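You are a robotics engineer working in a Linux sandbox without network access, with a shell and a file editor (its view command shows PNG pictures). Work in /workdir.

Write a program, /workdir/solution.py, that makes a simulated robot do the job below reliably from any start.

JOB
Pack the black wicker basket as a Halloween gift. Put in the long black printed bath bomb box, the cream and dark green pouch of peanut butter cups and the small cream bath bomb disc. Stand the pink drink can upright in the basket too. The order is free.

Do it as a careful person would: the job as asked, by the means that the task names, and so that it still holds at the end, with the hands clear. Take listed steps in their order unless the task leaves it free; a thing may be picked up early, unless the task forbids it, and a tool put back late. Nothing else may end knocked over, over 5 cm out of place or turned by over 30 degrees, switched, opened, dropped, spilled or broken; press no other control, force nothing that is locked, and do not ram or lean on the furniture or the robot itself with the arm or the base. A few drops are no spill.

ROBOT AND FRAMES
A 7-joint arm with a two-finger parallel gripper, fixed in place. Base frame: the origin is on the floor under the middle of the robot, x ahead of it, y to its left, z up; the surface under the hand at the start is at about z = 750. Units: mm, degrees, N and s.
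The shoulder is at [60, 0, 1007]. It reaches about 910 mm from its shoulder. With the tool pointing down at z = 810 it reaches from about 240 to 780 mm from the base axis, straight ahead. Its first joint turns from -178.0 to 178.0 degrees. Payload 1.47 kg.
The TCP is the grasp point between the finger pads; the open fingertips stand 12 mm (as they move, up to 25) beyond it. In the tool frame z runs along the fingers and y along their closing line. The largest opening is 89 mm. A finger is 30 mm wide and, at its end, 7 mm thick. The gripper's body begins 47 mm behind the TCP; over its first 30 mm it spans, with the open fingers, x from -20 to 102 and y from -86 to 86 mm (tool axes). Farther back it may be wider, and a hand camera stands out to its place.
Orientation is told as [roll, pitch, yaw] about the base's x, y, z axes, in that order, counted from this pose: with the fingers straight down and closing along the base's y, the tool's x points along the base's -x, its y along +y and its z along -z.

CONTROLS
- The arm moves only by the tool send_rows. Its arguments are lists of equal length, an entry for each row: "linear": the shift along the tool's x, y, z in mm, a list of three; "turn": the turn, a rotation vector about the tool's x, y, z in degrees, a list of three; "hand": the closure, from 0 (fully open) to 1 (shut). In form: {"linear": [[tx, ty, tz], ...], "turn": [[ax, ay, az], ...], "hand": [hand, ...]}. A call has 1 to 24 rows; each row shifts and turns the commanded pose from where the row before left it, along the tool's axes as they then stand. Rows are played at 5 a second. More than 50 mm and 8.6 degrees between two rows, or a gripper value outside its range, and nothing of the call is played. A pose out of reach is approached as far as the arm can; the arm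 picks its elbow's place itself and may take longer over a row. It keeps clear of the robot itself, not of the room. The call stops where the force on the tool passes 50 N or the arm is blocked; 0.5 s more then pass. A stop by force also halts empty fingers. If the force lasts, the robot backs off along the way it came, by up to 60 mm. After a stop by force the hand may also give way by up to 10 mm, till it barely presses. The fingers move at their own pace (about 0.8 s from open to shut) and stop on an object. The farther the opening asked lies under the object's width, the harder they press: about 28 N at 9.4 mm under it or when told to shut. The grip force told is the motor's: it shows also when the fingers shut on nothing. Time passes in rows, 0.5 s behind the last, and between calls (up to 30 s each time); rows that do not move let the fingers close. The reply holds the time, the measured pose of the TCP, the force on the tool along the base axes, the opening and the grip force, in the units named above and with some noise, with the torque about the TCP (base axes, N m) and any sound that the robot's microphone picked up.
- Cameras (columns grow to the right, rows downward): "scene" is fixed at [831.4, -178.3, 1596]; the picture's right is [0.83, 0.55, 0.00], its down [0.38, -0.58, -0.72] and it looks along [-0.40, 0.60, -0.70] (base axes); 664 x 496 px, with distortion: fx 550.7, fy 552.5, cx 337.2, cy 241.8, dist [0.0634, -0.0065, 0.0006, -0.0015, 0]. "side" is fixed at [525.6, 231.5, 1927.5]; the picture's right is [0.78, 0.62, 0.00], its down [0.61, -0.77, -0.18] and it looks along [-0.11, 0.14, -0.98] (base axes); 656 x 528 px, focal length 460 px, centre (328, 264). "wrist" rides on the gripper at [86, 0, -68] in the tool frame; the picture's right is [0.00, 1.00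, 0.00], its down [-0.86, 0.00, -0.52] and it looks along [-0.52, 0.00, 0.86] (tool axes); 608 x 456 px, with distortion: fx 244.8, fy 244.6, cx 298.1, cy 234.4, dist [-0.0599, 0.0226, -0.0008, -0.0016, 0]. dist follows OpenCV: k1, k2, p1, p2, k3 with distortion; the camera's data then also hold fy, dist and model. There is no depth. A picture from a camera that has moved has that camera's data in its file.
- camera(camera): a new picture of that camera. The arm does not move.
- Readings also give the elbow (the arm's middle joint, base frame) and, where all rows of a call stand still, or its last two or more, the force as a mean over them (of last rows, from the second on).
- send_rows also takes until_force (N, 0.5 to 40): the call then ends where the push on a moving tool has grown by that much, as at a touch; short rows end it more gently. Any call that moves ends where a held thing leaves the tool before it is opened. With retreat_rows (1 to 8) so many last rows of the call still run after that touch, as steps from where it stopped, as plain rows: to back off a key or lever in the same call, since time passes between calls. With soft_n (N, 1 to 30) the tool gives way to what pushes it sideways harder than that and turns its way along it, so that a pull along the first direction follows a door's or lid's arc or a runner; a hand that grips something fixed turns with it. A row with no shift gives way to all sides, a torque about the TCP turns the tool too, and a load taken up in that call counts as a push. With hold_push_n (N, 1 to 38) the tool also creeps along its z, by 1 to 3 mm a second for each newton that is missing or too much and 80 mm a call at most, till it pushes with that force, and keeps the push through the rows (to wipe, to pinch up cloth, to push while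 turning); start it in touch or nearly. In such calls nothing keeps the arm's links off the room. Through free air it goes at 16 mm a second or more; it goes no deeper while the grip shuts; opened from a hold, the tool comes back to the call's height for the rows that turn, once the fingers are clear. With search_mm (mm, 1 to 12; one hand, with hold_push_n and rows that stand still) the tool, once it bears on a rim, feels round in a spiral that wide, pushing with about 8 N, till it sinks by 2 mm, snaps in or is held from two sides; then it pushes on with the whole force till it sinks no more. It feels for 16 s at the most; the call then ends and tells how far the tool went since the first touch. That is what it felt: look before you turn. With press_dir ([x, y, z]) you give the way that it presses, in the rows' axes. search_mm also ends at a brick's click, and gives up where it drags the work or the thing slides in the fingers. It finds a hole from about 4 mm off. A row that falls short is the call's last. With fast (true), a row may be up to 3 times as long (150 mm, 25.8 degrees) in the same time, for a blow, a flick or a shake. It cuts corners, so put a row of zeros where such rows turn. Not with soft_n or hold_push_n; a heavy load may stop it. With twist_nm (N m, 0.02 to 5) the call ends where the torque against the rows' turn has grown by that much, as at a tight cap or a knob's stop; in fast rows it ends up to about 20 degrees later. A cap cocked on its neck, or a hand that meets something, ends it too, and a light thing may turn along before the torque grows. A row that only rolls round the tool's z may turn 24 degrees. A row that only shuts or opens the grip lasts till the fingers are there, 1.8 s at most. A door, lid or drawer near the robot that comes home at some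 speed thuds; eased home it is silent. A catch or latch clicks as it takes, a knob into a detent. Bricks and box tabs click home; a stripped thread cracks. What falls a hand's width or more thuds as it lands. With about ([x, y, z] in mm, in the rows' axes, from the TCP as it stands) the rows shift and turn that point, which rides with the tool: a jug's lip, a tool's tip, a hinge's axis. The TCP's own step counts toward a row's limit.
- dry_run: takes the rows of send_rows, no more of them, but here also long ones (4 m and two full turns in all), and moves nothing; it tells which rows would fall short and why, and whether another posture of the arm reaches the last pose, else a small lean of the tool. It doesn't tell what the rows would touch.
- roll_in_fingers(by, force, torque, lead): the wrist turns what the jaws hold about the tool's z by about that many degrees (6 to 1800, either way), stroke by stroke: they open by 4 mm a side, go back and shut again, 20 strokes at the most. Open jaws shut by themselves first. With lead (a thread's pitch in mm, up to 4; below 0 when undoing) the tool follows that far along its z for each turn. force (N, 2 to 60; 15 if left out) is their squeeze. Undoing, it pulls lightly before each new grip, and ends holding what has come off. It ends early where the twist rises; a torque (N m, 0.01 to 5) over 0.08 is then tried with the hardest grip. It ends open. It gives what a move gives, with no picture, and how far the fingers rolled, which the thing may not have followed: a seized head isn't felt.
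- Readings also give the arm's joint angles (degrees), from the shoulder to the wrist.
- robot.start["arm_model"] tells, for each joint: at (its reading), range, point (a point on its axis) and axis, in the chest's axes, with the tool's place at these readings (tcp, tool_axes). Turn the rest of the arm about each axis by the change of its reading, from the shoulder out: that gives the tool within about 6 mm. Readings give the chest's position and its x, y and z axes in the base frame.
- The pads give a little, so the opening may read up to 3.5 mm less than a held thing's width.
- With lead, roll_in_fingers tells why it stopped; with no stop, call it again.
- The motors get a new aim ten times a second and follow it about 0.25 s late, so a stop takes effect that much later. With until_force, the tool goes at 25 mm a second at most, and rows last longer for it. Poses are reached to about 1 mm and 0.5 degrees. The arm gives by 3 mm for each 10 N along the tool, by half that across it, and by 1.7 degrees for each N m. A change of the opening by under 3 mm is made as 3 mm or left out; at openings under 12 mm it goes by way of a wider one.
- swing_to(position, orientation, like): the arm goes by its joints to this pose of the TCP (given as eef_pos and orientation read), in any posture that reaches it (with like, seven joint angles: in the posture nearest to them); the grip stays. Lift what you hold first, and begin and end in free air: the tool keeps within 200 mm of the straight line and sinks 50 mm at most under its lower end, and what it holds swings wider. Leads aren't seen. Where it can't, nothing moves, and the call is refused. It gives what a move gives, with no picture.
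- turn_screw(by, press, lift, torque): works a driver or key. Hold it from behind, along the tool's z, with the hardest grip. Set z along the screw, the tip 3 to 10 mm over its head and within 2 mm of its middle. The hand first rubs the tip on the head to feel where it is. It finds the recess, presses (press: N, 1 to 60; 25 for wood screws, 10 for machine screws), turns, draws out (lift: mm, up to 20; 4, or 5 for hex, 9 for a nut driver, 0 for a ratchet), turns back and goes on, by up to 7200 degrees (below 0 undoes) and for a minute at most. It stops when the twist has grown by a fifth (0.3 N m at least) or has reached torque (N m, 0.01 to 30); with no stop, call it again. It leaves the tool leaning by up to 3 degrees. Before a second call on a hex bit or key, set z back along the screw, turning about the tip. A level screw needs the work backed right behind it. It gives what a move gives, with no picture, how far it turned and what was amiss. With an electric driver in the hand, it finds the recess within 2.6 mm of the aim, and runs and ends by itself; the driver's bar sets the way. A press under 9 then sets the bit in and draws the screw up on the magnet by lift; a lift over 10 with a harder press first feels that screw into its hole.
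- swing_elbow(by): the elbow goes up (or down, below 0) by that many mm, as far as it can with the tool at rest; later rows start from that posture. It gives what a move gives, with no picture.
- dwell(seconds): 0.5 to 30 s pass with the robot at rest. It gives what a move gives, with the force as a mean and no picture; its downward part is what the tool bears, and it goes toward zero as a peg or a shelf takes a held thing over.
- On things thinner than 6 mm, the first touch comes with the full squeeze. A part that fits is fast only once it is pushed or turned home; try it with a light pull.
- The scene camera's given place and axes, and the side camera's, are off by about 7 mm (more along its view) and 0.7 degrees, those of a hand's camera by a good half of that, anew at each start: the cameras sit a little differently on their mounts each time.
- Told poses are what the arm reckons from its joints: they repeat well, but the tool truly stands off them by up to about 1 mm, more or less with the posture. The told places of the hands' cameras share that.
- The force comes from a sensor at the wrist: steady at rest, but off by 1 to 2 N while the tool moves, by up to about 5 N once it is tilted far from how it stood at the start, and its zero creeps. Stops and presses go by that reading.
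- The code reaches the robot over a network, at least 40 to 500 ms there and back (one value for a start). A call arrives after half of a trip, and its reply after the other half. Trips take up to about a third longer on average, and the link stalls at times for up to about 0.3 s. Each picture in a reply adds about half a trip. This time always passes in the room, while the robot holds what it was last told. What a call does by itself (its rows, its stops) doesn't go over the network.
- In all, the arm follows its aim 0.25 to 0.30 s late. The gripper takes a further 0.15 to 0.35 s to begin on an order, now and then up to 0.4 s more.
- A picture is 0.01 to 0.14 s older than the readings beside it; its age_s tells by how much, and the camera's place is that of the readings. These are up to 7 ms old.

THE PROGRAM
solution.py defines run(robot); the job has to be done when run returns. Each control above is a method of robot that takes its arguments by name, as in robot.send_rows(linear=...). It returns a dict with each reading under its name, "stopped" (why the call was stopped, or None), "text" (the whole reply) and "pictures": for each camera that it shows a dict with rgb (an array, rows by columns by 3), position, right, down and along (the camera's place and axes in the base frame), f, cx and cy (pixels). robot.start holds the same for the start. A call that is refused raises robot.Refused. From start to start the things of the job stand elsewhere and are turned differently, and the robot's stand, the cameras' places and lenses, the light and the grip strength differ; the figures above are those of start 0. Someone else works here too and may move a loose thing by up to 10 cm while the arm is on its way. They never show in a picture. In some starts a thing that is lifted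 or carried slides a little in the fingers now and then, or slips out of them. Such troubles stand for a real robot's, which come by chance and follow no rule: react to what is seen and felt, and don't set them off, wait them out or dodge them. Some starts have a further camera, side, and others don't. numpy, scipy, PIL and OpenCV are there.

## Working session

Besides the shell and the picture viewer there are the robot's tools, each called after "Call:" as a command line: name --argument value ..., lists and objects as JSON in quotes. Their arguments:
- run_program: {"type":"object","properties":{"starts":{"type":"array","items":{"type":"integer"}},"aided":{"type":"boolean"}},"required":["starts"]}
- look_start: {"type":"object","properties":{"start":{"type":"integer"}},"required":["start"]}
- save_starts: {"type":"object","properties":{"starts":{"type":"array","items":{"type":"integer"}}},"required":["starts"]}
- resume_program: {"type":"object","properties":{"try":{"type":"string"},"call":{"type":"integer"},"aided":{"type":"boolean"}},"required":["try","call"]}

Start 0 reads:
t: 0.0
eef_pos: [362.1, 323.0, 1172.0]
orientation: [-0.1, 0.0, 0.0]
force: [0.0, 0.0, 0.0]
ft_torque: [0.0, 0.0, 0.0]
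opening: 88.9
grasp_force: 0.0
joint angles: [46.1, -3.4, 0.8, 86.7, 0.0, 96.7, -133.1]
elbow: [84.0, 25.8, 1303.1]
chest position: [-0.2, -0.0, 1007.0]
chest axes: [[1.0, 0.0, 0.0], [0.0, 1.0, 0.0], [0.0, 0.0, 1.0]]
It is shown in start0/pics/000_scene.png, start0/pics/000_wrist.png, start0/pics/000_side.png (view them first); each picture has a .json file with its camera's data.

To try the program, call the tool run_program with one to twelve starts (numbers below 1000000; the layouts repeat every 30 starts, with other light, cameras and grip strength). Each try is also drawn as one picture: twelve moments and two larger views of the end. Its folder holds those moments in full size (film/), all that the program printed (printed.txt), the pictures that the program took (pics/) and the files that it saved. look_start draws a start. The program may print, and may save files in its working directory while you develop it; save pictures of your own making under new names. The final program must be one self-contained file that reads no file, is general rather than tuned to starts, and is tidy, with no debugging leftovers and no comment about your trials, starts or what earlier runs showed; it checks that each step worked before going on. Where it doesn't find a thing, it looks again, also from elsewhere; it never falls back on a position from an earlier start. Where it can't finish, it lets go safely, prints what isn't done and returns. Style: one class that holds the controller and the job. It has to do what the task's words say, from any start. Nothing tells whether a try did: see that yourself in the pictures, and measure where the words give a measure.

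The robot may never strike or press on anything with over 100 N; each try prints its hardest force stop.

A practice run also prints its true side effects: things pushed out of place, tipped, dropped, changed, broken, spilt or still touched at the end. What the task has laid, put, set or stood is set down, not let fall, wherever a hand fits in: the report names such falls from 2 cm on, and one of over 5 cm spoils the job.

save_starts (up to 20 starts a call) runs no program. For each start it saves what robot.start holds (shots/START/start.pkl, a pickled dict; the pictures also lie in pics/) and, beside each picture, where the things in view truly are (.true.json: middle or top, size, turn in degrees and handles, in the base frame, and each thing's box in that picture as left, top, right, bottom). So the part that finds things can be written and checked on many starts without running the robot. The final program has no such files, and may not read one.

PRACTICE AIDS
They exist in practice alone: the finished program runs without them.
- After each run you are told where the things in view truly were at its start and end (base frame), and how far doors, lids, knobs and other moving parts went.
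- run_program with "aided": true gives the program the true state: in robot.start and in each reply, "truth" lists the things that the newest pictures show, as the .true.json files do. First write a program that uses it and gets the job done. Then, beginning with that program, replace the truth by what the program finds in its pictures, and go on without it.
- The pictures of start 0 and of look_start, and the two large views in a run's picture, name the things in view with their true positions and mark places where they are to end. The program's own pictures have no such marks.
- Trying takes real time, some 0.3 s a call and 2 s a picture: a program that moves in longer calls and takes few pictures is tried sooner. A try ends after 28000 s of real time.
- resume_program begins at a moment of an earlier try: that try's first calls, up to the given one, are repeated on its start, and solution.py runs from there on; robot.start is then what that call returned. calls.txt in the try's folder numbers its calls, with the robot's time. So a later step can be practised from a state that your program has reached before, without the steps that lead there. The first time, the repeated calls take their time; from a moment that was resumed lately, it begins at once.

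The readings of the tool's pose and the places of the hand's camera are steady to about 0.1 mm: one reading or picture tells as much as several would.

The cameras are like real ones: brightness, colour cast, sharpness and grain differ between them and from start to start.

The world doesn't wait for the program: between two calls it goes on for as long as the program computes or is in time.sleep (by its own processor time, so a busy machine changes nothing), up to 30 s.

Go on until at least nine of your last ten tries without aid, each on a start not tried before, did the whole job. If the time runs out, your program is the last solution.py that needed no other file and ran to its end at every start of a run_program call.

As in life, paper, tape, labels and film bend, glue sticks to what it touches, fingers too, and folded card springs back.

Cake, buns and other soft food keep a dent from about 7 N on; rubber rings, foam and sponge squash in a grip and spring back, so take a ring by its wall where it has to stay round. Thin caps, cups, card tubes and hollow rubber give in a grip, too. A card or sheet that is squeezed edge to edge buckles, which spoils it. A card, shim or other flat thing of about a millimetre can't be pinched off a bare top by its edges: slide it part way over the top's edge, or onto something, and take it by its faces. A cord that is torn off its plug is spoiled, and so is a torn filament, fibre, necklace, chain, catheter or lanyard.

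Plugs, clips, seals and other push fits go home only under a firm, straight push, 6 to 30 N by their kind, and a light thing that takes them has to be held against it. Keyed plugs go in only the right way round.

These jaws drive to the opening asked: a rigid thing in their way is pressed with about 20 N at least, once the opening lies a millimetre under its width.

```bash
cd /workdir; ls -laR . | head -50; cat start0/pics/*.json; nproc; free -g; python3 -c "import cv2, scipy, numpy; print(cv2.__version__, scipy.__version__, numpy.__version__)"; pip list 2>/dev/null
```

```text
.:
total 16
drwxr-xr-x  4 agent agent 4096 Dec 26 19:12 .
drwxr-xr-x 22 root  root  4096 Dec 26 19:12 ..
drwxr-xr-x  2 agent agent 4096 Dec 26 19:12 pics
drwxr-xr-x  3 agent agent 4096 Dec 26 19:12 start0

./pics:
total 8
drwxr-xr-x 2 agent agent 4096 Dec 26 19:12 .
drwxr-xr-x 4 agent agent 4096 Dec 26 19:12 ..

./start0:
total 12
drwxr-xr-x 3 agent agent 4096 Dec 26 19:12 .
drwxr-xr-x 4 agent agent 4096 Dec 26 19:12 ..
drwxr-xr-x 2 agent agent 4096 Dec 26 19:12 pics

./start0/pics:
total 1420
drwxr-xr-x 2 agent agent   4096 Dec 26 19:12 .
drwxr-xr-x 3 agent agent   4096 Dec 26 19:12 ..
-rw-r--r-- 1 agent agent    273 Jan  1  1970 000_scene.json
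-rw-r--r-- 1 agent agent 533784 Jan  1  1970 000_scene.png
-rw-r--r-- 1 agent agent    194 Jan  1  1970 000_side.json
-rw-r--r-- 1 agent agent 441854 Jan  1  1970 000_side.png
-rw-r--r-- 1 agent agent    274 Jan  1  1970 000_wrist.json
-rw-r--r-- 1 agent agent 453668 Jan  1  1970 000_wrist.png
{"position": [831.4, -178.3, 1596.0], "right": [0.835, 0.5503, 0.0], "down": [0.3831, -0.5814, -0.7178], "along": [-0.395, 0.5994, -0.6962], "f": 550.7, "cx": 337.2, "cy": 241.8, "fy": 552.5, "dist": [0.0634, -0.0065, 0.0006, -0.0015, 0], "model": "radial", "age_s": 0.047}{"position": [525.6, 231.5, 1927.5], "right": [0.7832, 0.6218, 0.0], "down": [0.6112, -0.7699, -0.1833], "along": [-0.114, 0.1436, -0.9831], "f": 460.5, "cx": 328.0, "cy": 264.0, "age_s": 0.039}{"position": [275.2, 322.7, 1238.9], "right": [-0.001, 1.0, -0.0019], "down": [0.8562, 0.0019, 0.5165], "along": [0.5165, -0.0011, -0.8562], "f": 244.8, "cx": 298.1, "cy": 234.4, "fy": 244.6, "dist": [-0.0599, 0.0226, -0.0008, -0.0016, 0], "model": "radial", "age_s": 0.025}2
               total        used        free      shared  buff/cache   available
Mem:               3           0           3           0           0           3
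Swap:              0           0           0
4.12.0 1.16.1 2.3.5
```

View /workdir/start0/pics/000_scene.png

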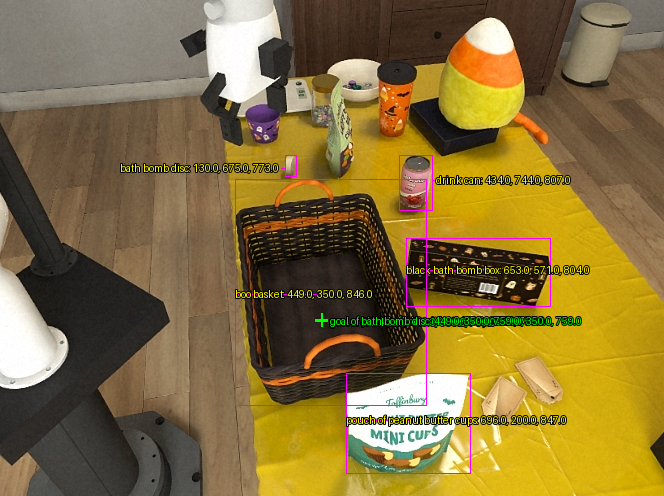

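View /workdir/start0/pics/000_wrist.png

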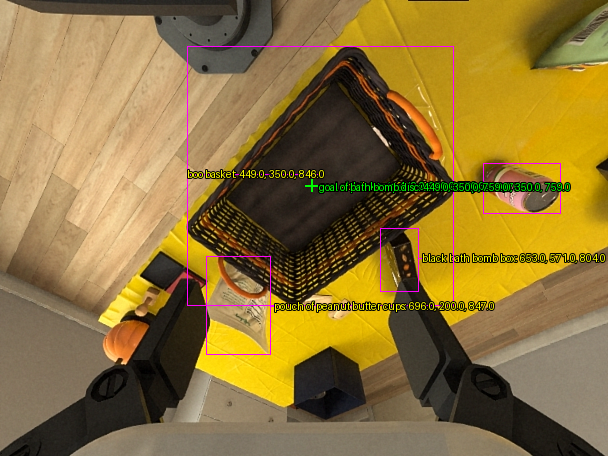

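View /workdir/start0/pics/000_side.png

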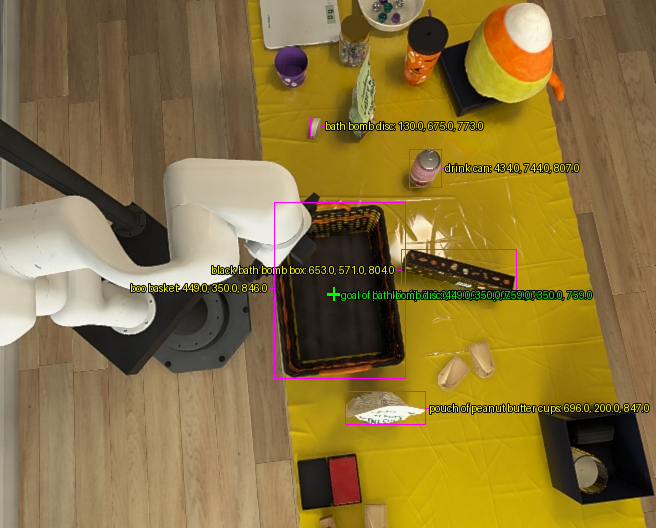

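Call:
save_starts --starts '[0,1,2,3,4,5,6,7,8,9,10,11,12,13,14,15,16,17,18,19]'

```text
shots/0: start.pkl, pics/000_scene.true.json, pics/000_wrist.true.json, pics/000_side.true.json
shots/1: start.pkl, pics/000_scene.true.json, pics/000_wrist.true.json, pics/000_side.true.json
shots/2: start.pkl, pics/000_scene.true.json, pics/000_wrist.true.json, pics/000_side.true.json
shots/3: start.pkl, pics/000_scene.true.json, pics/000_wrist.true.json, pics/000_side.true.json
shots/4: start.pkl, pics/000_scene.true.json, pics/000_wrist.true.json, pics/000_side.true.json
shots/5: start.pkl, pics/000_scene.true.json, pics/000_wrist.true.json, pics/000_side.true.json
shots/6: start.pkl, pics/000_scene.true.json, pics/000_wrist.true.json, pics/000_side.true.json
shots/7: start.pkl, pics/000_scene.true.json, pics/000_wrist.true.json, pics/000_side.true.json
shots/8: start.pkl, pics/000_scene.true.json, pics/000_wrist.true.json, pics/000_side.true.json
shots/9: start.pkl, pics/000_scene.true.json, pics/000_wrist.true.json, pics/000_side.true.json
shots/10: start.pkl, pics/000_scene.true.json, pics/000_wrist.true.json, pics/000_side.true.json
shots/11: start.pkl, pics/000_scene.true.json, pics/000_wrist.true.json, pics/000_side.true.json
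shots/12: start.pkl, pics/000_scene.true.json, pics/000_wrist.true.json, pics/000_side.true.json
shots/13: start.pkl, pics/000_scene.true.json, pics/000_wrist.true.json, pics/000_side.true.json
shots/14: start.pkl, pics/000_scene.true.json, pics/000_wrist.true.json, pics/000_side.true.json
shots/15: start.pkl, pics/000_scene.true.json, pics/000_wrist.true.json, pics/000_side.true.json
shots/16: start.pkl, pics/000_scene.true.json, pics/000_wrist.true.json, pics/000_side.true.json
shots/17: start.pkl, pics/000_scene.true.json, pics/000_wrist.true.json, pics/000_side.true.json
shots/18: start.pkl, pics/000_scene.true.json, pics/000_wrist.true.json, pics/000_side.true.json
shots/19: start.pkl, pics/000_scene.true.json, pics/000_wrist.true.json, pics/000_side.true.json
```

```bash
cd /workdir; ls -la shots/0 shots/0/pics; cat shots/0/pics/000_scene.true.json; echo; python3 -c "
import pickle
s=pickle.load(open('shots/0/start.pkl','rb'))
for k,v in s.items():
    if k=='pictures':
        for c,p in v.items(): print(c,{a:(b if a!='rgb' else b.shape) for a,b in p.items()})
    else: print(k,repr(v))
"
```

```text
shots/0:
total 2808
drwxr-xr-x  3 agent agent    4096 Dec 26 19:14 .
drwxr-xr-x 22 agent agent    4096 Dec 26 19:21 ..
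drwxr-xr-x  2 agent agent    4096 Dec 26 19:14 pics
-rw-r--r--  1 agent agent 2862116 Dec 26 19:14 start.pkl

shots/0/pics:
total 1496
drwxr-xr-x 2 agent agent   4096 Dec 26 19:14 .
drwxr-xr-x 3 agent agent   4096 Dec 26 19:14 ..
-rw-r--r-- 1 agent agent    273 Jan  1  1970 000_scene.json
-rw-r--r-- 1 agent agent 560452 Jan  1  1970 000_scene.png
-rw-r--r-- 1 agent agent    996 Jan  1  1970 000_scene.true.json
-rw-r--r-- 1 agent agent    194 Jan  1  1970 000_side.json
-rw-r--r-- 1 agent agent 460154 Jan  1  1970 000_side.png
-rw-r--r-- 1 agent agent    996 Jan  1  1970 000_side.true.json
-rw-r--r-- 1 agent agent    274 Jan  1  1970 000_wrist.json
-rw-r--r-- 1 agent agent 473543 Jan  1  1970 000_wrist.png
-rw-r--r-- 1 agent agent    966 Jan  1  1970 000_wrist.true.json
{"time_s": 0.0, "things": [{"name": "black bath bomb box", "centre": [653.0, 571.0, 804.0], "size": [252.0, 36.0, 108.0], "yaw": -157.0, "tilt": 0, "foot_top_z": [750.0, 857.0], "box": [406, 238, 550, 306]}, {"name": "boo basket", "centre": [449.0, 350.0, 846.0], "size": [374.0, 270.0, 193.0], "yaw": 135.0, "tilt": 0, "foot_top_z": [750.0, 943.0], "box": [235, 179, 426, 405]}, {"name": "pouch of peanut butter cups", "centre": [696.0, 200.0, 847.0], "size": [165.0, 73.0, 195.0], "yaw": 36.0, "tilt": 0, "foot_top_z": [750.0, 945.0], "box": [346, 373, 470, 473]}, {"name": "drink can", "centre": [434.0, 744.0, 807.0], "size": [66.0, 66.0, 115.0], "yaw": 10.0, "tilt": 0, "foot_top_z": [750.0, 865.0], "box": [399, 155, 432, 210]}, {"name": "basket", "top": [449.0, 350.0, 756.0], "size": [316.0, 216.0], "yaw": 135.0}, {"name": "bath bomb disc", "centre": [130.0, 675.0, 773.0], "size": [50.0, 16.0, 47.0], "yaw": 111.0, "tilt": 0, "foot_top_z": [750.0, 797.0], "box": [285, 155, 296, 176]}]}
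stopped None
text 't: 0.0\neef_pos: [362.1, 323.0, 1172.0]\norientation: [-0.1, 0.0, 0.0]\nforce: [0.0, 0.0, 0.0]\nft_torque: [0.0, 0.0, 0.0]\nopening: 88.9\ngrasp_force: 0.0\njoint angles: [46.1, -3.4, 0.8, 86.7, 0.0, 96.7, -133.1]\nelbow: [84.0, 25.8, 1303.1]\nchest position: [-0.2, -0.0, 1007.0]\nchest axes: [[1.0, 0.0, 0.0], [0.0, 1.0, 0.0], [0.0, 0.0, 1.0]]'
t 0.0
eef_pos [362.1, 323.0, 1172.0]
orientation [-0.1, 0.0, 0.0]
force [0.0, 0.0, 0.0]
ft_torque [0.0, 0.0, 0.0]
opening 88.9
grasp_force 0.0
joint angles [46.1, -3.4, 0.8, 86.7, 0.0, 96.7, -133.1]
elbow [84.0, 25.8, 1303.1]
chest position [-0.2, -0.0, 1007.0]
chest axes [[1.0, 0.0, 0.0], [0.0, 1.0, 0.0], [0.0, 0.0, 1.0]]
scene {'position': array([ 831.4, -178.3, 1596. ]), 'right': array([0.835 , 0.5503, 0.    ]), 'down': array([ 0.3831, -0.5814, -0.7178]), 'along': array([-0.395 ,  0.5994, -0.6962]), 'f': 550.7, 'cx': 337.2, 'cy': 241.8, 'fy': 552.5, 'dist': array([ 0.0634, -0.0065,  0.0006, -0.0015,  0.    ]), 'model': 'radial', 'age_s': 0.047, 'rgb': (496, 664, 3)}
wrist {'position': array([ 275.2,  322.7, 1238.9]), 'right': array([-0.001 ,  1.    , -0.0019]), 'down': array([0.8562, 0.0019, 0.5165]), 'along': array([ 0.5165, -0.0011, -0.8562]), 'f': 244.8, 'cx': 298.1, 'cy': 234.4, 'fy': 244.6, 'dist': array([-0.0599,  0.0226, -0.0008, -0.0016,  0.    ]), 'model': 'radial', 'age_s': 0.025, 'rgb': (456, 608, 3)}
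side {'position': array([ 525.6,  231.5, 1927.5]), 'right': array([0.7832, 0.6218, 0.    ]), 'down': array([ 0.6112, -0.7699, -0.1833]), 'along': array([-0.114 ,  0.1436, -0.9831]), 'f': 460.5, 'cx': 328.0, 'cy': 264.0, 'age_s': 0.039, 'rgb': (528, 656, 3)}
arm_model {'at': [46.07, -3.35, 0.81, 86.74, 0.03, 96.7, -133.14], 'range': [[-175.0, 175.0], [-116.0, 118.0], [-175.0, 175.0], [-3.0, 181.0], [-175.0, 175.0], [-95.0, 178.0], [-175.0, 175.0]], 'point': [[60.0, 0.0, 0.0], [60.0, 0.0, 0.0], [48.1, -12.3, 292.5], [83.9, 25.9, 295.6], [310.3, 267.8, 412.0], [310.3, 267.8, 412.0], [362.2, 323.1, 314.9]], 'axis': [[0.0, 0.0, 1.0], [-0.7202, 0.6938, 0.0], [-0.0406, -0.0421, 0.9983], [-0.7299, 0.6836, -0.0008], [0.6789, 0.7251, 0.1152], [-0.7299, 0.6835, -0.0002], [-0.0008, -0.0012, -1.0]], 'slides': [False, False, False, False, False, False, False], 'tcp': [362.1, 323.0, 165.1], 'tool_axes': [[-1.0, -0.0004, 0.0008], [-0.0004, 1.0, -0.0012], [-0.0008, -0.0012, -1.0]]}
```

Call:
save_starts --starts '[20,21,22,23,24,25,26,27,28,29,30,31,32,33,34,35,36,37,38,39]'

```text
shots/20: start.pkl, pics/000_scene.true.json, pics/000_wrist.true.json, pics/000_side.true.json
shots/21: start.pkl, pics/000_scene.true.json, pics/000_wrist.true.json, pics/000_side.true.json
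shots/22: start.pkl, pics/000_scene.true.json, pics/000_wrist.true.json, pics/000_side.true.json
shots/23: start.pkl, pics/000_scene.true.json, pics/000_wrist.true.json, pics/000_side.true.json
shots/24: start.pkl, pics/000_scene.true.json, pics/000_wrist.true.json, pics/000_side.true.json
shots/25: start.pkl, pics/000_scene.true.json, pics/000_wrist.true.json, pics/000_side.true.json
shots/26: start.pkl, pics/000_scene.true.json, pics/000_wrist.true.json, pics/000_side.true.json
shots/27: start.pkl, pics/000_scene.true.json, pics/000_wrist.true.json, pics/000_side.true.json
shots/28: start.pkl, pics/000_scene.true.json, pics/000_wrist.true.json, pics/000_side.true.json
shots/29: start.pkl, pics/000_scene.true.json, pics/000_wrist.true.json, pics/000_side.true.json
shots/30: start.pkl, pics/000_scene.true.json, pics/000_wrist.true.json, pics/000_side.true.json
shots/31: start.pkl, pics/000_scene.true.json, pics/000_wrist.true.json, pics/000_side.true.json
shots/32: start.pkl, pics/000_scene.true.json, pics/000_wrist.true.json, pics/000_side.true.json
shots/33: start.pkl, pics/000_scene.true.json, pics/000_wrist.true.json, pics/000_side.true.json
shots/34: start.pkl, pics/000_scene.true.json, pics/000_wrist.true.json, pics/000_side.true.json
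shots/35: start.pkl, pics/000_scene.true.json, pics/000_wrist.true.json, pics/000_side.true.json
shots/36: start.pkl, pics/000_scene.true.json, pics/000_wrist.true.json, pics/000_side.true.json
shots/37: start.pkl, pics/000_scene.true.json, pics/000_wrist.true.json, pics/000_side.true.json
shots/38: start.pkl, pics/000_scene.true.json, pics/000_wrist.true.json, pics/000_side.true.json
shots/39: start.pkl, pics/000_scene.true.json, pics/000_wrist.true.json, pics/000_side.true.json
```

```bash
cd /workdir; cat > summ.py <<'E'
import pickle, json, glob, sys, numpy as np
for i in range(40):
    s=pickle.load(open(f'shots/{i}/start.pkl','rb'))
    th={}
    for f in glob.glob(f'shots/{i}/pics/*.true.json'):
        for t in json.load(open(f))['things']: th[t['name']]=t
    print(i, s['eef_pos'], s['orientation'], list(s['pictures']), 'sh',s['arm_model']['point'][0], s['chest position'], s['joint angles'])
    for n in sorted(th):
        t=th[n]
        c=t.get('centre',t.get('top'))
        print('    ',n.ljust(28),c,t['size'],t['yaw'],t.get('tilt'),t.get('foot_top_z'), 'r=%.0f'%np.hypot(c[0]-60,c[1]))
E
python3 summ.py
```

```text
0 [362.1, 323.0, 1172.0] [-0.1, 0.0, 0.0] ['scene', 'wrist', 'side'] sh [60.0, 0.0, 0.0] [-0.2, -0.0, 1007.0] [46.1, -3.4, 0.8, 86.7, 0.0, 96.7, -133.1]
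     basket                       [449.0, 350.0, 756.0] [316.0, 216.0] 135.0 None None r=523
     bath bomb disc               [130.0, 675.0, 773.0] [50.0, 16.0, 47.0] 111.0 0 [750.0, 797.0] r=679
     black bath bomb box          [653.0, 571.0, 804.0] [252.0, 36.0, 108.0] -157.0 0 [750.0, 857.0] r=823
     boo basket                   [449.0, 350.0, 846.0] [374.0, 270.0, 193.0] 135.0 0 [750.0, 943.0] r=523
     drink can                    [434.0, 744.0, 807.0] [66.0, 66.0, 115.0] 10.0 0 [750.0, 865.0] r=833
     pouch of peanut butter cups  [696.0, 200.0, 847.0] [165.0, 73.0, 195.0] 36.0 0 [750.0, 945.0] r=667
1 [460.0, -239.3, 1174.4] [0.0, 0.0, 0.1] ['scene', 'wrist', 'side'] sh [60.0, 0.0, 0.0] [-0.1, -0.0, 1007.0] [-22.5, 1.7, -8.7, 80.6, 0.3, 97.8, 148.8]
     basket                       [465.0, -170.0, 756.0] [316.0, 216.0] 90.0 None None r=439
     bath bomb disc               [582.0, 158.0, 773.0] [50.0, 16.0, 47.0] -148.0 0 [750.0, 797.0] r=545
     black bath bomb box          [706.0, -207.0, 804.0] [252.0, 36.0, 108.0] 104.0 0 [750.0, 857.0] r=678
     boo basket                   [465.0, -170.0, 846.0] [374.0, 270.0, 193.0] 90.0 0 [750.0, 943.0] r=439
     drink can                    [716.0, 159.0, 807.0] [66.0, 66.0, 115.0] -104.0 0 [750.0, 865.0] r=675
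     pouch of peanut butter cups  [616.0, -646.0, 847.0] [165.0, 73.0, 195.0] 56.0 0 [750.0, 945.0] r=852
2 [81.5, 383.0, 1209.5] [0.0, 0.0, 0.0] ['scene', 'wrist', 'side'] sh [60.0, 0.0, 0.0] [0.1, 0.1, 1007.2] [86.1, -11.9, 0.6, 89.0, 0.1, 102.9, -93.3]
     basket                       [449.0, 279.0, 756.0] [316.0, 216.0] 135.0 None None r=479
     bath bomb disc               [158.0, 415.0, 773.0] [50.0, 16.0, 47.0] 162.0 0 [750.0, 797.0] r=426
     black bath bomb box          [578.0, 571.0, 804.0] [252.0, 36.0, 108.0] -24.0 0 [750.0, 857.0] r=771
     boo basket                   [449.0, 279.0, 846.0] [374.0, 270.0, 193.0] 135.0 0 [750.0, 943.0] r=479
     drink can                    [185.0, 515.0, 807.0] [66.0, 66.0, 115.0] 11.0 0 [750.0, 865.0] r=530
     pouch of peanut butter cups  [735.0, 137.0, 847.0] [165.0, 73.0, 195.0] -53.0 0 [750.0, 945.0] r=689
3 [305.9, 243.3, 1262.9] [-0.1, 0.0, -0.1] ['scene', 'wrist', 'side'] sh [60.0, 0.0, 0.0] [-0.0, -0.1, 1007.1] [43.2, -12.9, 1.1, 79.8, 0.2, 113.2, -135.5]
     basket                       [415.0, 80.0, 756.0] [316.0, 216.0] 90.0 None None r=364
     bath bomb disc               [362.0, 546.0, 773.0] [50.0, 16.0, 47.0] -9.0 0 [750.0, 797.0] r=624
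     black bath bomb box          [829.0, 120.0, 804.0] [252.0, 36.0, 108.0] 1.0 0 [750.0, 857.0] r=778
     boo basket                   [415.0, 80.0, 846.0] [374.0, 270.0, 193.0] 90.0 0 [750.0, 943.0] r=364
     drink can                    [714.0, 397.0, 807.0] [66.0, 66.0, 115.0] 4.0 0 [750.0, 865.0] r=765
     pouch of peanut butter cups  [606.0, -325.0, 847.0] [165.0, 73.0, 195.0] 108.0 0 [750.0, 945.0] r=635
4 [277.2, 305.2, 1223.2] [0.0, 0.0, 0.0] ['scene', 'wrist', 'side'] sh [60.0, 0.0, 0.0] [-0.0, -0.2, 1007.1] [53.6, -12.3, 0.7, 86.9, 0.2, 105.4, -125.6]
     basket                       [414.0, 244.0, 756.0] [316.0, 216.0] 135.0 None None r=430
     bath bomb disc               [174.0, 468.0, 773.0] [50.0, 16.0, 47.0] -77.0 0 [750.0, 797.0] r=482
     black bath bomb box          [678.0, 507.0, 804.0] [252.0, 36.0, 108.0] 47.0 0 [750.0, 857.0] r=799
     boo basket                   [414.0, 244.0, 846.0] [374.0, 270.0, 193.0] 135.0 0 [750.0, 943.0] r=430
     drink can                    [349.0, 580.0, 807.0] [66.0, 66.0, 115.0] -73.0 0 [750.0, 865.0] r=648
     pouch of peanut butter cups  [818.0, 149.0, 847.0] [165.0, 73.0, 195.0] 75.0 0 [750.0, 945.0] r=773
5 [388.5, 31.8, 1199.4] [0.0, 0.0, 0.0] ['scene', 'wrist', 'side'] sh [60.0, 0.0, 0.0] [-0.0, -0.0, 1006.9] [87.6, -43.4, -42.5, 97.7, -30.4, 113.9, -139.4]
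     basket                       [414.0, 315.0, 756.0] [316.0, 216.0] 135.0 None None r=474
     bath bomb disc               [127.0, 608.0, 773.0] [50.0, 16.0, 47.0] 163.0 0 [750.0, 797.0] r=612
     black bath bomb box          [434.0, 668.0, 804.0] [252.0, 36.0, 108.0] -83.0 0 [750.0, 857.0] r=766
     boo basket                   [414.0, 315.0, 846.0] [374.0, 270.0, 193.0] 135.0 0 [750.0, 943.0] r=474
     drink can                    [91.0, 470.0, 807.0] [66.0, 66.0, 115.0] 123.0 0 [750.0, 865.0] r=471
     pouch of peanut butter cups  [797.0, 160.0, 847.0] [165.0, 73.0, 195.0] 131.0 0 [750.0, 945.0] r=754
6 [212.1, 328.9, 1225.6] [0.1, 0.0, 0.3] ['scene', 'wrist', 'side'] sh [60.0, 0.0, 0.0] [-0.1, -0.1, 1007.0] [64.6, -14.4, 0.4, 88.5, 0.2, 105.9, -115.3]
     basket                       [414.0, 244.0, 756.0] [316.0, 216.0] 135.0 None None r=430
     bath bomb disc               [146.0, 426.0, 773.0] [50.0, 16.0, 47.0] -178.0 0 [750.0, 797.0] r=435
     black bath bomb box          [617.0, 472.0, 804.0] [252.0, 36.0, 108.0] -102.0 0 [750.0, 857.0] r=730
     boo basket                   [414.0, 244.0, 846.0] [374.0, 270.0, 193.0] 135.0 0 [750.0, 943.0] r=430
     drink can                    [395.0, 635.0, 807.0] [66.0, 66.0, 115.0] -143.0 0 [750.0, 865.0] r=718
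     pouch of peanut butter cups  [838.0, 41.0, 847.0] [165.0, 73.0, 195.0] -78.0 0 [750.0, 945.0] r=779
7 [365.6, 283.7, 1193.9] [0.0, 0.0, 0.0] ['scene', 'wrist', 'side'] sh [60.0, 0.0, 0.0] [0.1, 0.0, 1007.0] [42.9, -6.8, 0.0, 86.8, 0.0, 100.0, -137.1]
     basket                       [414.0, 244.0, 756.0] [316.0, 216.0] 135.0 None None r=430
     bath bomb disc               [105.0, 546.0, 773.0] [50.0, 16.0, 47.0] -100.0 0 [750.0, 797.0] r=548
     black bath bomb box          [691.0, 482.0, 804.0] [252.0, 36.0, 108.0] 91.0 0 [750.0, 857.0] r=794
     boo basket                   [414.0, 244.0, 846.0] [374.0, 270.0, 193.0] 135.0 0 [750.0, 943.0] r=430
     drink can                    [83.0, 416.0, 807.0] [66.0, 66.0, 115.0] 108.0 0 [750.0, 865.0] r=417
     pouch of peanut butter cups  [772.0, 64.0, 847.0] [165.0, 73.0, 195.0] -172.0 0 [750.0, 945.0] r=715
8 [336.5, -199.9, 1262.2] [0.0, 0.0, 0.0] ['scene', 'wrist', 'side'] sh [60.0, 0.0, 0.0] [0.1, -0.1, 1007.1] [-34.6, -14.0, -0.9, 81.0, -0.2, 113.0, 144.4]
     basket                       [415.0, -120.0, 756.0] [316.0, 216.0] 90.0 None None r=375
     bath bomb disc               [337.0, 226.0, 773.0] [50.0, 16.0, 47.0] 41.0 0 [750.0, 797.0] r=357
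     black bath bomb box          [790.0, -140.0, 804.0] [252.0, 36.0, 108.0] 37.0 0 [750.0, 857.0] r=743
     boo basket                   [415.0, -120.0, 846.0] [374.0, 270.0, 193.0] 90.0 0 [750.0, 943.0] r=375
     drink can                    [394.0, 344.0, 807.0] [66.0, 66.0, 115.0] -123.0 0 [750.0, 865.0] r=479
     pouch of peanut butter cups  [384.0, -402.0, 847.0] [165.0, 73.0, 195.0] 171.0 0 [750.0, 945.0] r=516
9 [317.0, -319.8, 1194.0] [0.0, 0.0, 0.0] ['scene', 'wrist', 'side'] sh [60.0, 0.0, 0.0] [-0.0, 0.0, 1007.0] [-48.3, -8.2, -2.5, 88.1, -0.4, 100.0, 129.1]
     basket                       [350.0, -237.0, 756.0] [316.0, 216.0] 45.0 None None r=375
     bath bomb disc               [466.0, 22.0, 773.0] [50.0, 16.0, 47.0] 152.0 0 [750.0, 797.0] r=407
     black bath bomb box          [657.0, -483.0, 804.0] [252.0, 36.0, 108.0] 49.0 0 [750.0, 857.0] r=768
     boo basket                   [350.0, -237.0, 846.0] [374.0, 270.0, 193.0] 45.0 0 [750.0, 943.0] r=375
     drink can                    [711.0, -135.0, 807.0] [66.0, 66.0, 115.0] 10.0 0 [750.0, 865.0] r=665
     pouch of peanut butter cups  [184.0, -627.0, 847.0] [165.0, 73.0, 195.0] 175.0 0 [750.0, 945.0] r=639
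10 [368.6, -286.0, 1193.3] [0.0, 0.0, 0.0] ['scene', 'wrist', 'side'] sh [60.0, 0.0, 0.0] [0.1, 0.1, 1006.9] [-21.2, -6.5, -19.4, 86.0, -2.2, 100.1, 139.1]
     basket                       [415.0, -120.0, 756.0] [316.0, 216.0] 90.0 None None r=375
     bath bomb disc               [340.0, 401.0, 773.0] [50.0, 16.0, 47.0] -111.0 0 [750.0, 797.0] r=489
     black bath bomb box          [648.0, 70.0, 804.0] [252.0, 36.0, 108.0] -114.0 0 [750.0, 857.0] r=592
     boo basket                   [415.0, -120.0, 846.0] [374.0, 270.0, 193.0] 90.0 0 [750.0, 943.0] r=375
     drink can                    [679.0, 326.0, 807.0] [66.0, 66.0, 115.0] 122.0 0 [750.0, 865.0] r=700
     pouch of peanut butter cups  [620.0, -568.0, 847.0] [165.0, 73.0, 195.0] 77.0 0 [750.0, 945.0] r=798
11 [353.5, -201.8, 1260.4] [0.0, 0.0, 0.0] ['scene', 'wrist', 'side'] sh [60.0, 0.0, 0.0] [-0.0, 0.1, 1007.1] [-32.2, -11.3, -1.8, 78.8, -0.4, 112.6, 145.9]
     basket                       [279.0, -308.0, 756.0] [316.0, 216.0] 45.0 None None r=378
     bath bomb disc               [523.0, 51.0, 773.0] [50.0, 16.0, 47.0] 76.0 0 [750.0, 797.0] r=466
     black bath bomb box          [637.0, -456.0, 804.0] [252.0, 36.0, 108.0] 132.0 0 [750.0, 857.0] r=735
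     boo basket                   [279.0, -308.0, 846.0] [374.0, 270.0, 193.0] 45.0 0 [750.0, 943.0] r=378
     drink can                    [551.0, -214.0, 807.0] [66.0, 66.0, 115.0] -14.0 0 [750.0, 865.0] r=536
     pouch of peanut butter cups  [99.0, -744.0, 847.0] [165.0, 73.0, 195.0] 135.0 0 [750.0, 945.0] r=745
12 [251.7, 298.9, 1230.1] [0.0, 0.0, 0.1] ['scene', 'wrist', 'side'] sh [60.0, 0.0, 0.0] [0.1, -0.1, 1007.1] [57.1, -15.3, 0.1, 88.4, 0.1, 106.8, -122.8]
     basket                       [484.0, 244.0, 756.0] [316.0, 216.0] 135.0 None None r=489
     bath bomb disc               [269.0, 378.0, 773.0] [50.0, 16.0, 47.0] 136.0 0 [750.0, 797.0] r=432
     black bath bomb box          [547.0, 596.0, 804.0] [252.0, 36.0, 108.0] -164.0 0 [750.0, 857.0] r=770
     boo basket                   [484.0, 244.0, 846.0] [374.0, 270.0, 193.0] 135.0 0 [750.0, 943.0] r=489
     drink can                    [300.0, 505.0, 807.0] [66.0, 66.0, 115.0] 69.0 0 [750.0, 865.0] r=559
     pouch of peanut butter cups  [793.0, 127.0, 847.0] [165.0, 73.0, 195.0] 171.0 0 [750.0, 945.0] r=744
13 [376.8, 67.8, 1230.2] [-0.1, 0.1, 0.0] ['scene', 'wrist', 'side'] sh [60.0, 0.0, 0.0] [0.0, 0.1, 1006.9] [82.8, -33.9, -39.6, 91.6, -22.9, 114.1, -141.4]
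     basket                       [515.0, -70.0, 756.0] [316.0, 216.0] 90.0 None None r=460
     bath bomb disc               [438.0, 402.0, 773.0] [50.0, 16.0, 47.0] 180.0 0 [750.0, 797.0] r=552
     black bath bomb box          [843.0, -163.0, 804.0] [252.0, 36.0, 108.0] -14.0 0 [750.0, 857.0] r=800
     boo basket                   [515.0, -70.0, 846.0] [374.0, 270.0, 193.0] 90.0 0 [750.0, 943.0] r=460
     drink can                    [762.0, 232.0, 807.0] [66.0, 66.0, 115.0] 173.0 0 [750.0, 865.0] r=739
     pouch of peanut butter cups  [576.0, -316.0, 847.0] [165.0, 73.0, 195.0] 174.0 0 [750.0, 945.0] r=605
14 [353.1, 169.9, 1242.3] [0.0, 0.0, 0.0] ['scene', 'wrist', 'side'] sh [60.0, 0.0, 0.0] [0.0, -0.0, 1007.1] [69.6, -20.0, -27.2, 87.3, -9.6, 110.4, -139.5]
     basket                       [414.0, 244.0, 756.0] [316.0, 216.0] 135.0 None None r=430
     bath bomb disc               [139.0, 397.0, 773.0] [50.0, 16.0, 47.0] -144.0 0 [750.0, 797.0] r=405
     black bath bomb box          [566.0, 593.0, 804.0] [252.0, 36.0, 108.0] -43.0 0 [750.0, 857.0] r=780
     boo basket                   [414.0, 244.0, 846.0] [374.0, 270.0, 193.0] 135.0 0 [750.0, 943.0] r=430
     drink can                    [322.0, 602.0, 807.0] [66.0, 66.0, 115.0] 68.0 0 [750.0, 865.0] r=657
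     pouch of peanut butter cups  [786.0, 84.0, 847.0] [165.0, 73.0, 195.0] -139.0 0 [750.0, 945.0] r=731
15 [338.1, -275.7, 1218.0] [0.0, 0.0, 0.0] ['scene', 'wrist', 'side'] sh [60.0, 0.0, 0.0] [0.0, 0.1, 1007.0] [-29.8, -9.8, -12.5, 85.2, -2.2, 104.4, 137.3]
     basket                       [279.0, -308.0, 756.0] [316.0, 216.0] 45.0 None None r=378
     bath bomb disc               [414.0, -62.0, 773.0] [50.0, 16.0, 47.0] -154.0 0 [750.0, 797.0] r=359
     black bath bomb box          [576.0, -562.0, 804.0] [252.0, 36.0, 108.0] -114.0 0 [750.0, 857.0] r=763
     boo basket                   [279.0, -308.0, 846.0] [374.0, 270.0, 193.0] 45.0 0 [750.0, 943.0] r=378
     drink can                    [467.0, 6.0, 807.0] [66.0, 66.0, 115.0] 123.0 0 [750.0, 865.0] r=407
     pouch of peanut butter cups  [127.0, -750.0, 847.0] [165.0, 73.0, 195.0] 95.0 0 [750.0, 945.0] r=753
16 [409.7, 270.2, 1177.1] [0.0, 0.0, 0.0] ['scene', 'wrist', 'side'] sh [60.0, 0.0, 0.0] [0.0, -0.0, 1007.0] [36.9, -3.1, 0.7, 85.7, 0.1, 97.5, -142.4]
     basket                       [378.0, 279.0, 756.0] [316.0, 216.0] 135.0 None None r=423
     bath bomb disc               [-15.0, 598.0, 773.0] [50.0, 16.0, 47.0] -72.0 0 [750.0, 797.0] r=603
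     black bath bomb box          [515.0, 622.0, 804.0] [252.0, 36.0, 108.0] -162.0 0 [750.0, 857.0] r=771
     boo basket                   [378.0, 279.0, 846.0] [374.0, 270.0, 193.0] 135.0 0 [750.0, 943.0] r=423
     drink can                    [398.0, 680.0, 807.0] [66.0, 66.0, 115.0] -140.0 0 [750.0, 865.0] r=759
     pouch of peanut butter cups  [767.0, 140.0, 847.0] [165.0, 73.0, 195.0] -143.0 0 [750.0, 945.0] r=721
17 [11.1, 391.6, 1228.6] [0.1, 0.0, -0.1] ['scene', 'wrist', 'side'] sh [60.0, 0.0, 0.0] [-0.0, -0.0, 1006.9] [94.5, -8.0, 2.3, 81.7, 0.3, 106.3, -83.1]
     basket                       [414.0, 315.0, 756.0] [316.0, 216.0] 135.0 None None r=474
     bath bomb disc               [134.0, 501.0, 773.0] [50.0, 16.0, 47.0] -65.0 0 [750.0, 797.0] r=506
     black bath bomb box          [704.0, 525.0, 804.0] [252.0, 36.0, 108.0] 31.0 0 [750.0, 857.0] r=831
     boo basket                   [414.0, 315.0, 846.0] [374.0, 270.0, 193.0] 135.0 0 [750.0, 943.0] r=474
     drink can                    [54.0, 657.0, 807.0] [66.0, 66.0, 115.0] -13.0 0 [750.0, 865.0] r=657
     pouch of peanut butter cups  [816.0, 86.0, 847.0] [165.0, 73.0, 195.0] -146.0 0 [750.0, 945.0] r=761
18 [391.3, 246.9, 1214.1] [-0.1, -0.1, 0.2] ['scene', 'wrist', 'side'] sh [60.0, 0.0, 0.0] [0.1, -0.0, 1007.0] [37.3, -5.7, -0.5, 81.9, -0.2, 103.8, -143.4]
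     basket                       [449.0, 279.0, 756.0] [316.0, 216.0] 135.0 None None r=479
     bath bomb disc               [247.0, 448.0, 773.0] [50.0, 16.0, 47.0] 87.0 0 [750.0, 797.0] r=485
     black bath bomb box          [636.0, 514.0, 804.0] [252.0, 36.0, 108.0] 175.0 0 [750.0, 857.0] r=772
     boo basket                   [449.0, 279.0, 846.0] [374.0, 270.0, 193.0] 135.0 0 [750.0, 943.0] r=479
     drink can                    [387.0, 696.0, 807.0] [66.0, 66.0, 115.0] 135.0 0 [750.0, 865.0] r=769
     pouch of peanut butter cups  [772.0, 114.0, 847.0] [165.0, 73.0, 195.0] 117.0 0 [750.0, 945.0] r=721
19 [419.0, -71.7, 1168.3] [-0.2, 0.0, 0.2] ['scene', 'wrist', 'side'] sh [60.0, 0.0, 0.0] [0.1, -0.1, 1006.8] [-95.8, -42.0, 49.2, 99.7, 32.0, 107.7, 135.6]
     basket                       [415.0, -20.0, 756.0] [316.0, 216.0] 90.0 None None r=356
     bath bomb disc               [337.0, 334.0, 773.0] [50.0, 16.0, 47.0] 33.0 0 [750.0, 797.0] r=434
     black bath bomb box          [809.0, -44.0, 804.0] [252.0, 36.0, 108.0] 72.0 0 [750.0, 857.0] r=750
     boo basket                   [415.0, -20.0, 846.0] [374.0, 270.0, 193.0] 90.0 0 [750.0, 943.0] r=356
     drink can                    [447.0, 368.0, 807.0] [66.0, 66.0, 115.0] -93.0 0 [750.0, 865.0] r=534
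     pouch of peanut butter cups  [524.0, -309.0, 847.0] [165.0, 73.0, 195.0] -170.0 0 [750.0, 945.0] r=557
20 [314.1, -63.3, 1179.6] [0.2, 0.0, -0.2] ['scene', 'wrist', 'side'] sh [60.0, 0.0, 0.0] [0.1, -0.0, 1007.0] [-89.5, -53.7, 31.9, 110.4, 28.3, 115.9, 124.2]
     basket                       [484.0, 244.0, 756.0] [316.0, 216.0] 135.0 None None r=489
     bath bomb disc               [210.0, 575.0, 773.0] [50.0, 16.0, 47.0] 126.0 0 [750.0, 797.0] r=594
     black bath bomb box          [730.0, 435.0, 804.0] [252.0, 36.0, 108.0] 107.0 0 [750.0, 857.0] r=799
     boo basket                   [484.0, 244.0, 846.0] [374.0, 270.0, 193.0] 135.0 0 [750.0, 943.0] r=489
     drink can                    [316.0, 480.0, 807.0] [66.0, 66.0, 115.0] -24.0 0 [750.0, 865.0] r=544
     pouch of peanut butter cups  [845.0, 55.0, 847.0] [165.0, 73.0, 195.0] -56.0 0 [750.0, 945.0] r=787
21 [353.3, -188.7, 1171.9] [0.0, 0.0, -0.1] ['scene', 'wrist', 'side'] sh [60.0, 0.0, 0.0] [-0.1, 0.0, 1007.1] [-36.5, -21.3, 2.7, 104.1, 1.0, 97.2, 146.2]
     basket                       [350.0, -449.0, 756.0] [316.0, 216.0] 45.0 None None r=535
     bath bomb disc               [566.0, -144.0, 773.0] [50.0, 16.0, 47.0] 177.0 0 [750.0, 797.0] r=526
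     black bath bomb box          [628.0, -604.0, 804.0] [252.0, 36.0, 108.0] -179.0 0 [750.0, 857.0] r=829
     boo basket                   [350.0, -449.0, 846.0] [374.0, 270.0, 193.0] 45.0 0 [750.0, 943.0] r=535
     drink can                    [641.0, -365.0, 807.0] [66.0, 66.0, 115.0] -158.0 0 [750.0, 865.0] r=686
     pouch of peanut butter cups  [211.0, -751.0, 847.0] [165.0, 73.0, 195.0] 53.0 0 [750.0, 945.0] r=766
22 [384.6, -75.5, 1161.3] [0.0, -0.1, 0.0] ['scene', 'wrist', 'side'] sh [60.0, 0.0, 0.0] [0.0, 0.1, 1007.0] [-83.4, -41.0, 41.0, 107.0, 26.4, 104.6, 137.0]
     basket                       [415.0, -120.0, 756.0] [316.0, 216.0] 90.0 None None r=375
     bath bomb disc               [352.0, 228.0, 773.0] [50.0, 16.0, 47.0] 119.0 0 [750.0, 797.0] r=370
     black bath bomb box          [832.0, -59.0, 804.0] [252.0, 36.0, 108.0] 135.0 0 [750.0, 857.0] r=774
     boo basket                   [415.0, -120.0, 846.0] [374.0, 270.0, 193.0] 90.0 0 [750.0, 943.0] r=375
     drink can                    [743.0, 125.0, 807.0] [66.0, 66.0, 115.0] -53.0 0 [750.0, 865.0] r=694
     pouch of peanut butter cups  [512.0, -436.0, 847.0] [165.0, 73.0, 195.0] 87.0 0 [750.0, 945.0] r=628
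23 [352.4, 170.7, 1240.8] [0.0, 0.0, 0.0] ['scene', 'wrist', 'side'] sh [60.0, 0.0, 0.0] [0.1, -0.0, 1007.0] [69.8, -20.2, -27.1, 87.8, -9.6, 110.1, -139.2]
     basket                       [449.0, 279.0, 756.0] [316.0, 216.0] 135.0 None None r=479
     bath bomb disc               [96.0, 649.0, 773.0] [50.0, 16.0, 47.0] -28.0 0 [750.0, 797.0] r=650
     black bath bomb box          [609.0, 571.0, 804.0] [252.0, 36.0, 108.0] 37.0 0 [750.0, 857.0] r=792
     boo basket                   [449.0, 279.0, 846.0] [374.0, 270.0, 193.0] 135.0 0 [750.0, 943.0] r=479
     drink can                    [281.0, 544.0, 807.0] [66.0, 66.0, 115.0] 129.0 0 [750.0, 865.0] r=587
     pouch of peanut butter cups  [810.0, 62.0, 847.0] [165.0, 73.0, 195.0] -10.0 0 [750.0, 945.0] r=753
24 [376.8, 106.4, 1157.9] [0.0, 0.0, -0.1] ['scene', 'wrist', 'side'] sh [60.0, 0.0, 0.0] [0.1, 0.1, 1006.9] [85.7, -39.3, -40.2, 107.7, -24.9, 103.0, -133.4]
     basket                       [414.0, 244.0, 756.0] [316.0, 216.0] 135.0 None None r=430
     bath bomb disc               [276.0, 585.0, 773.0] [50.0, 16.0, 47.0] -17.0 0 [750.0, 797.0] r=624
     black bath bomb box          [646.0, 460.0, 804.0] [252.0, 36.0, 108.0] 178.0 0 [750.0, 857.0] r=745
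     boo basket                   [414.0, 244.0, 846.0] [374.0, 270.0, 193.0] 135.0 0 [750.0, 943.0] r=430
     drink can                    [95.0, 544.0, 807.0] [66.0, 66.0, 115.0] -67.0 0 [750.0, 865.0] r=545
     pouch of peanut butter cups  [760.0, 51.0, 847.0] [165.0, 73.0, 195.0] -74.0 0 [750.0, 945.0] r=702
25 [364.8, 15.2, 1254.0] [0.0, 0.0, 0.0] ['scene', 'wrist', 'side'] sh [60.0, 0.0, 0.0] [0.1, 0.0, 1006.9] [89.5, -41.1, -39.4, 86.2, -30.1, 123.8, -140.1]
     basket                       [414.0, 315.0, 756.0] [316.0, 216.0] 135.0 None None r=474
     bath bomb disc               [216.0, 512.0, 773.0] [50.0, 16.0, 47.0] -39.0 0 [750.0, 797.0] r=535
     black bath bomb box          [660.0, 538.0, 804.0] [252.0, 36.0, 108.0] 30.0 0 [750.0, 857.0] r=806
     boo basket                   [414.0, 315.0, 846.0] [374.0, 270.0, 193.0] 135.0 0 [750.0, 943.0] r=474
     drink can                    [421.0, 742.0, 807.0] [66.0, 66.0, 115.0] 102.0 0 [750.0, 865.0] r=825
     pouch of peanut butter cups  [707.0, 178.0, 847.0] [165.0, 73.0, 195.0] 83.0 0 [750.0, 945.0] r=671
26 [471.0, 251.5, 1159.6] [0.0, 0.0, 0.0] ['scene', 'wrist', 'side'] sh [60.0, 0.0, 0.0] [-0.0, -0.1, 1006.8] [16.9, 4.1, 15.5, 80.4, -1.1, 95.6, -147.7]
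     basket                       [414.0, 244.0, 756.0] [316.0, 216.0] 135.0 None None r=430Traceback (most recent call last):
  File "/workdir/summ.py", line 11, in <module>
    print('    ',n.ljust(28),c,t['size'],t['yaw'],t.get('tilt'),t.get('foot_top_z'), 'r=%.0f'%np.hypot(c[0]-60,c[1]))
                               ~^^^^^^^^
KeyError: 'size'
```

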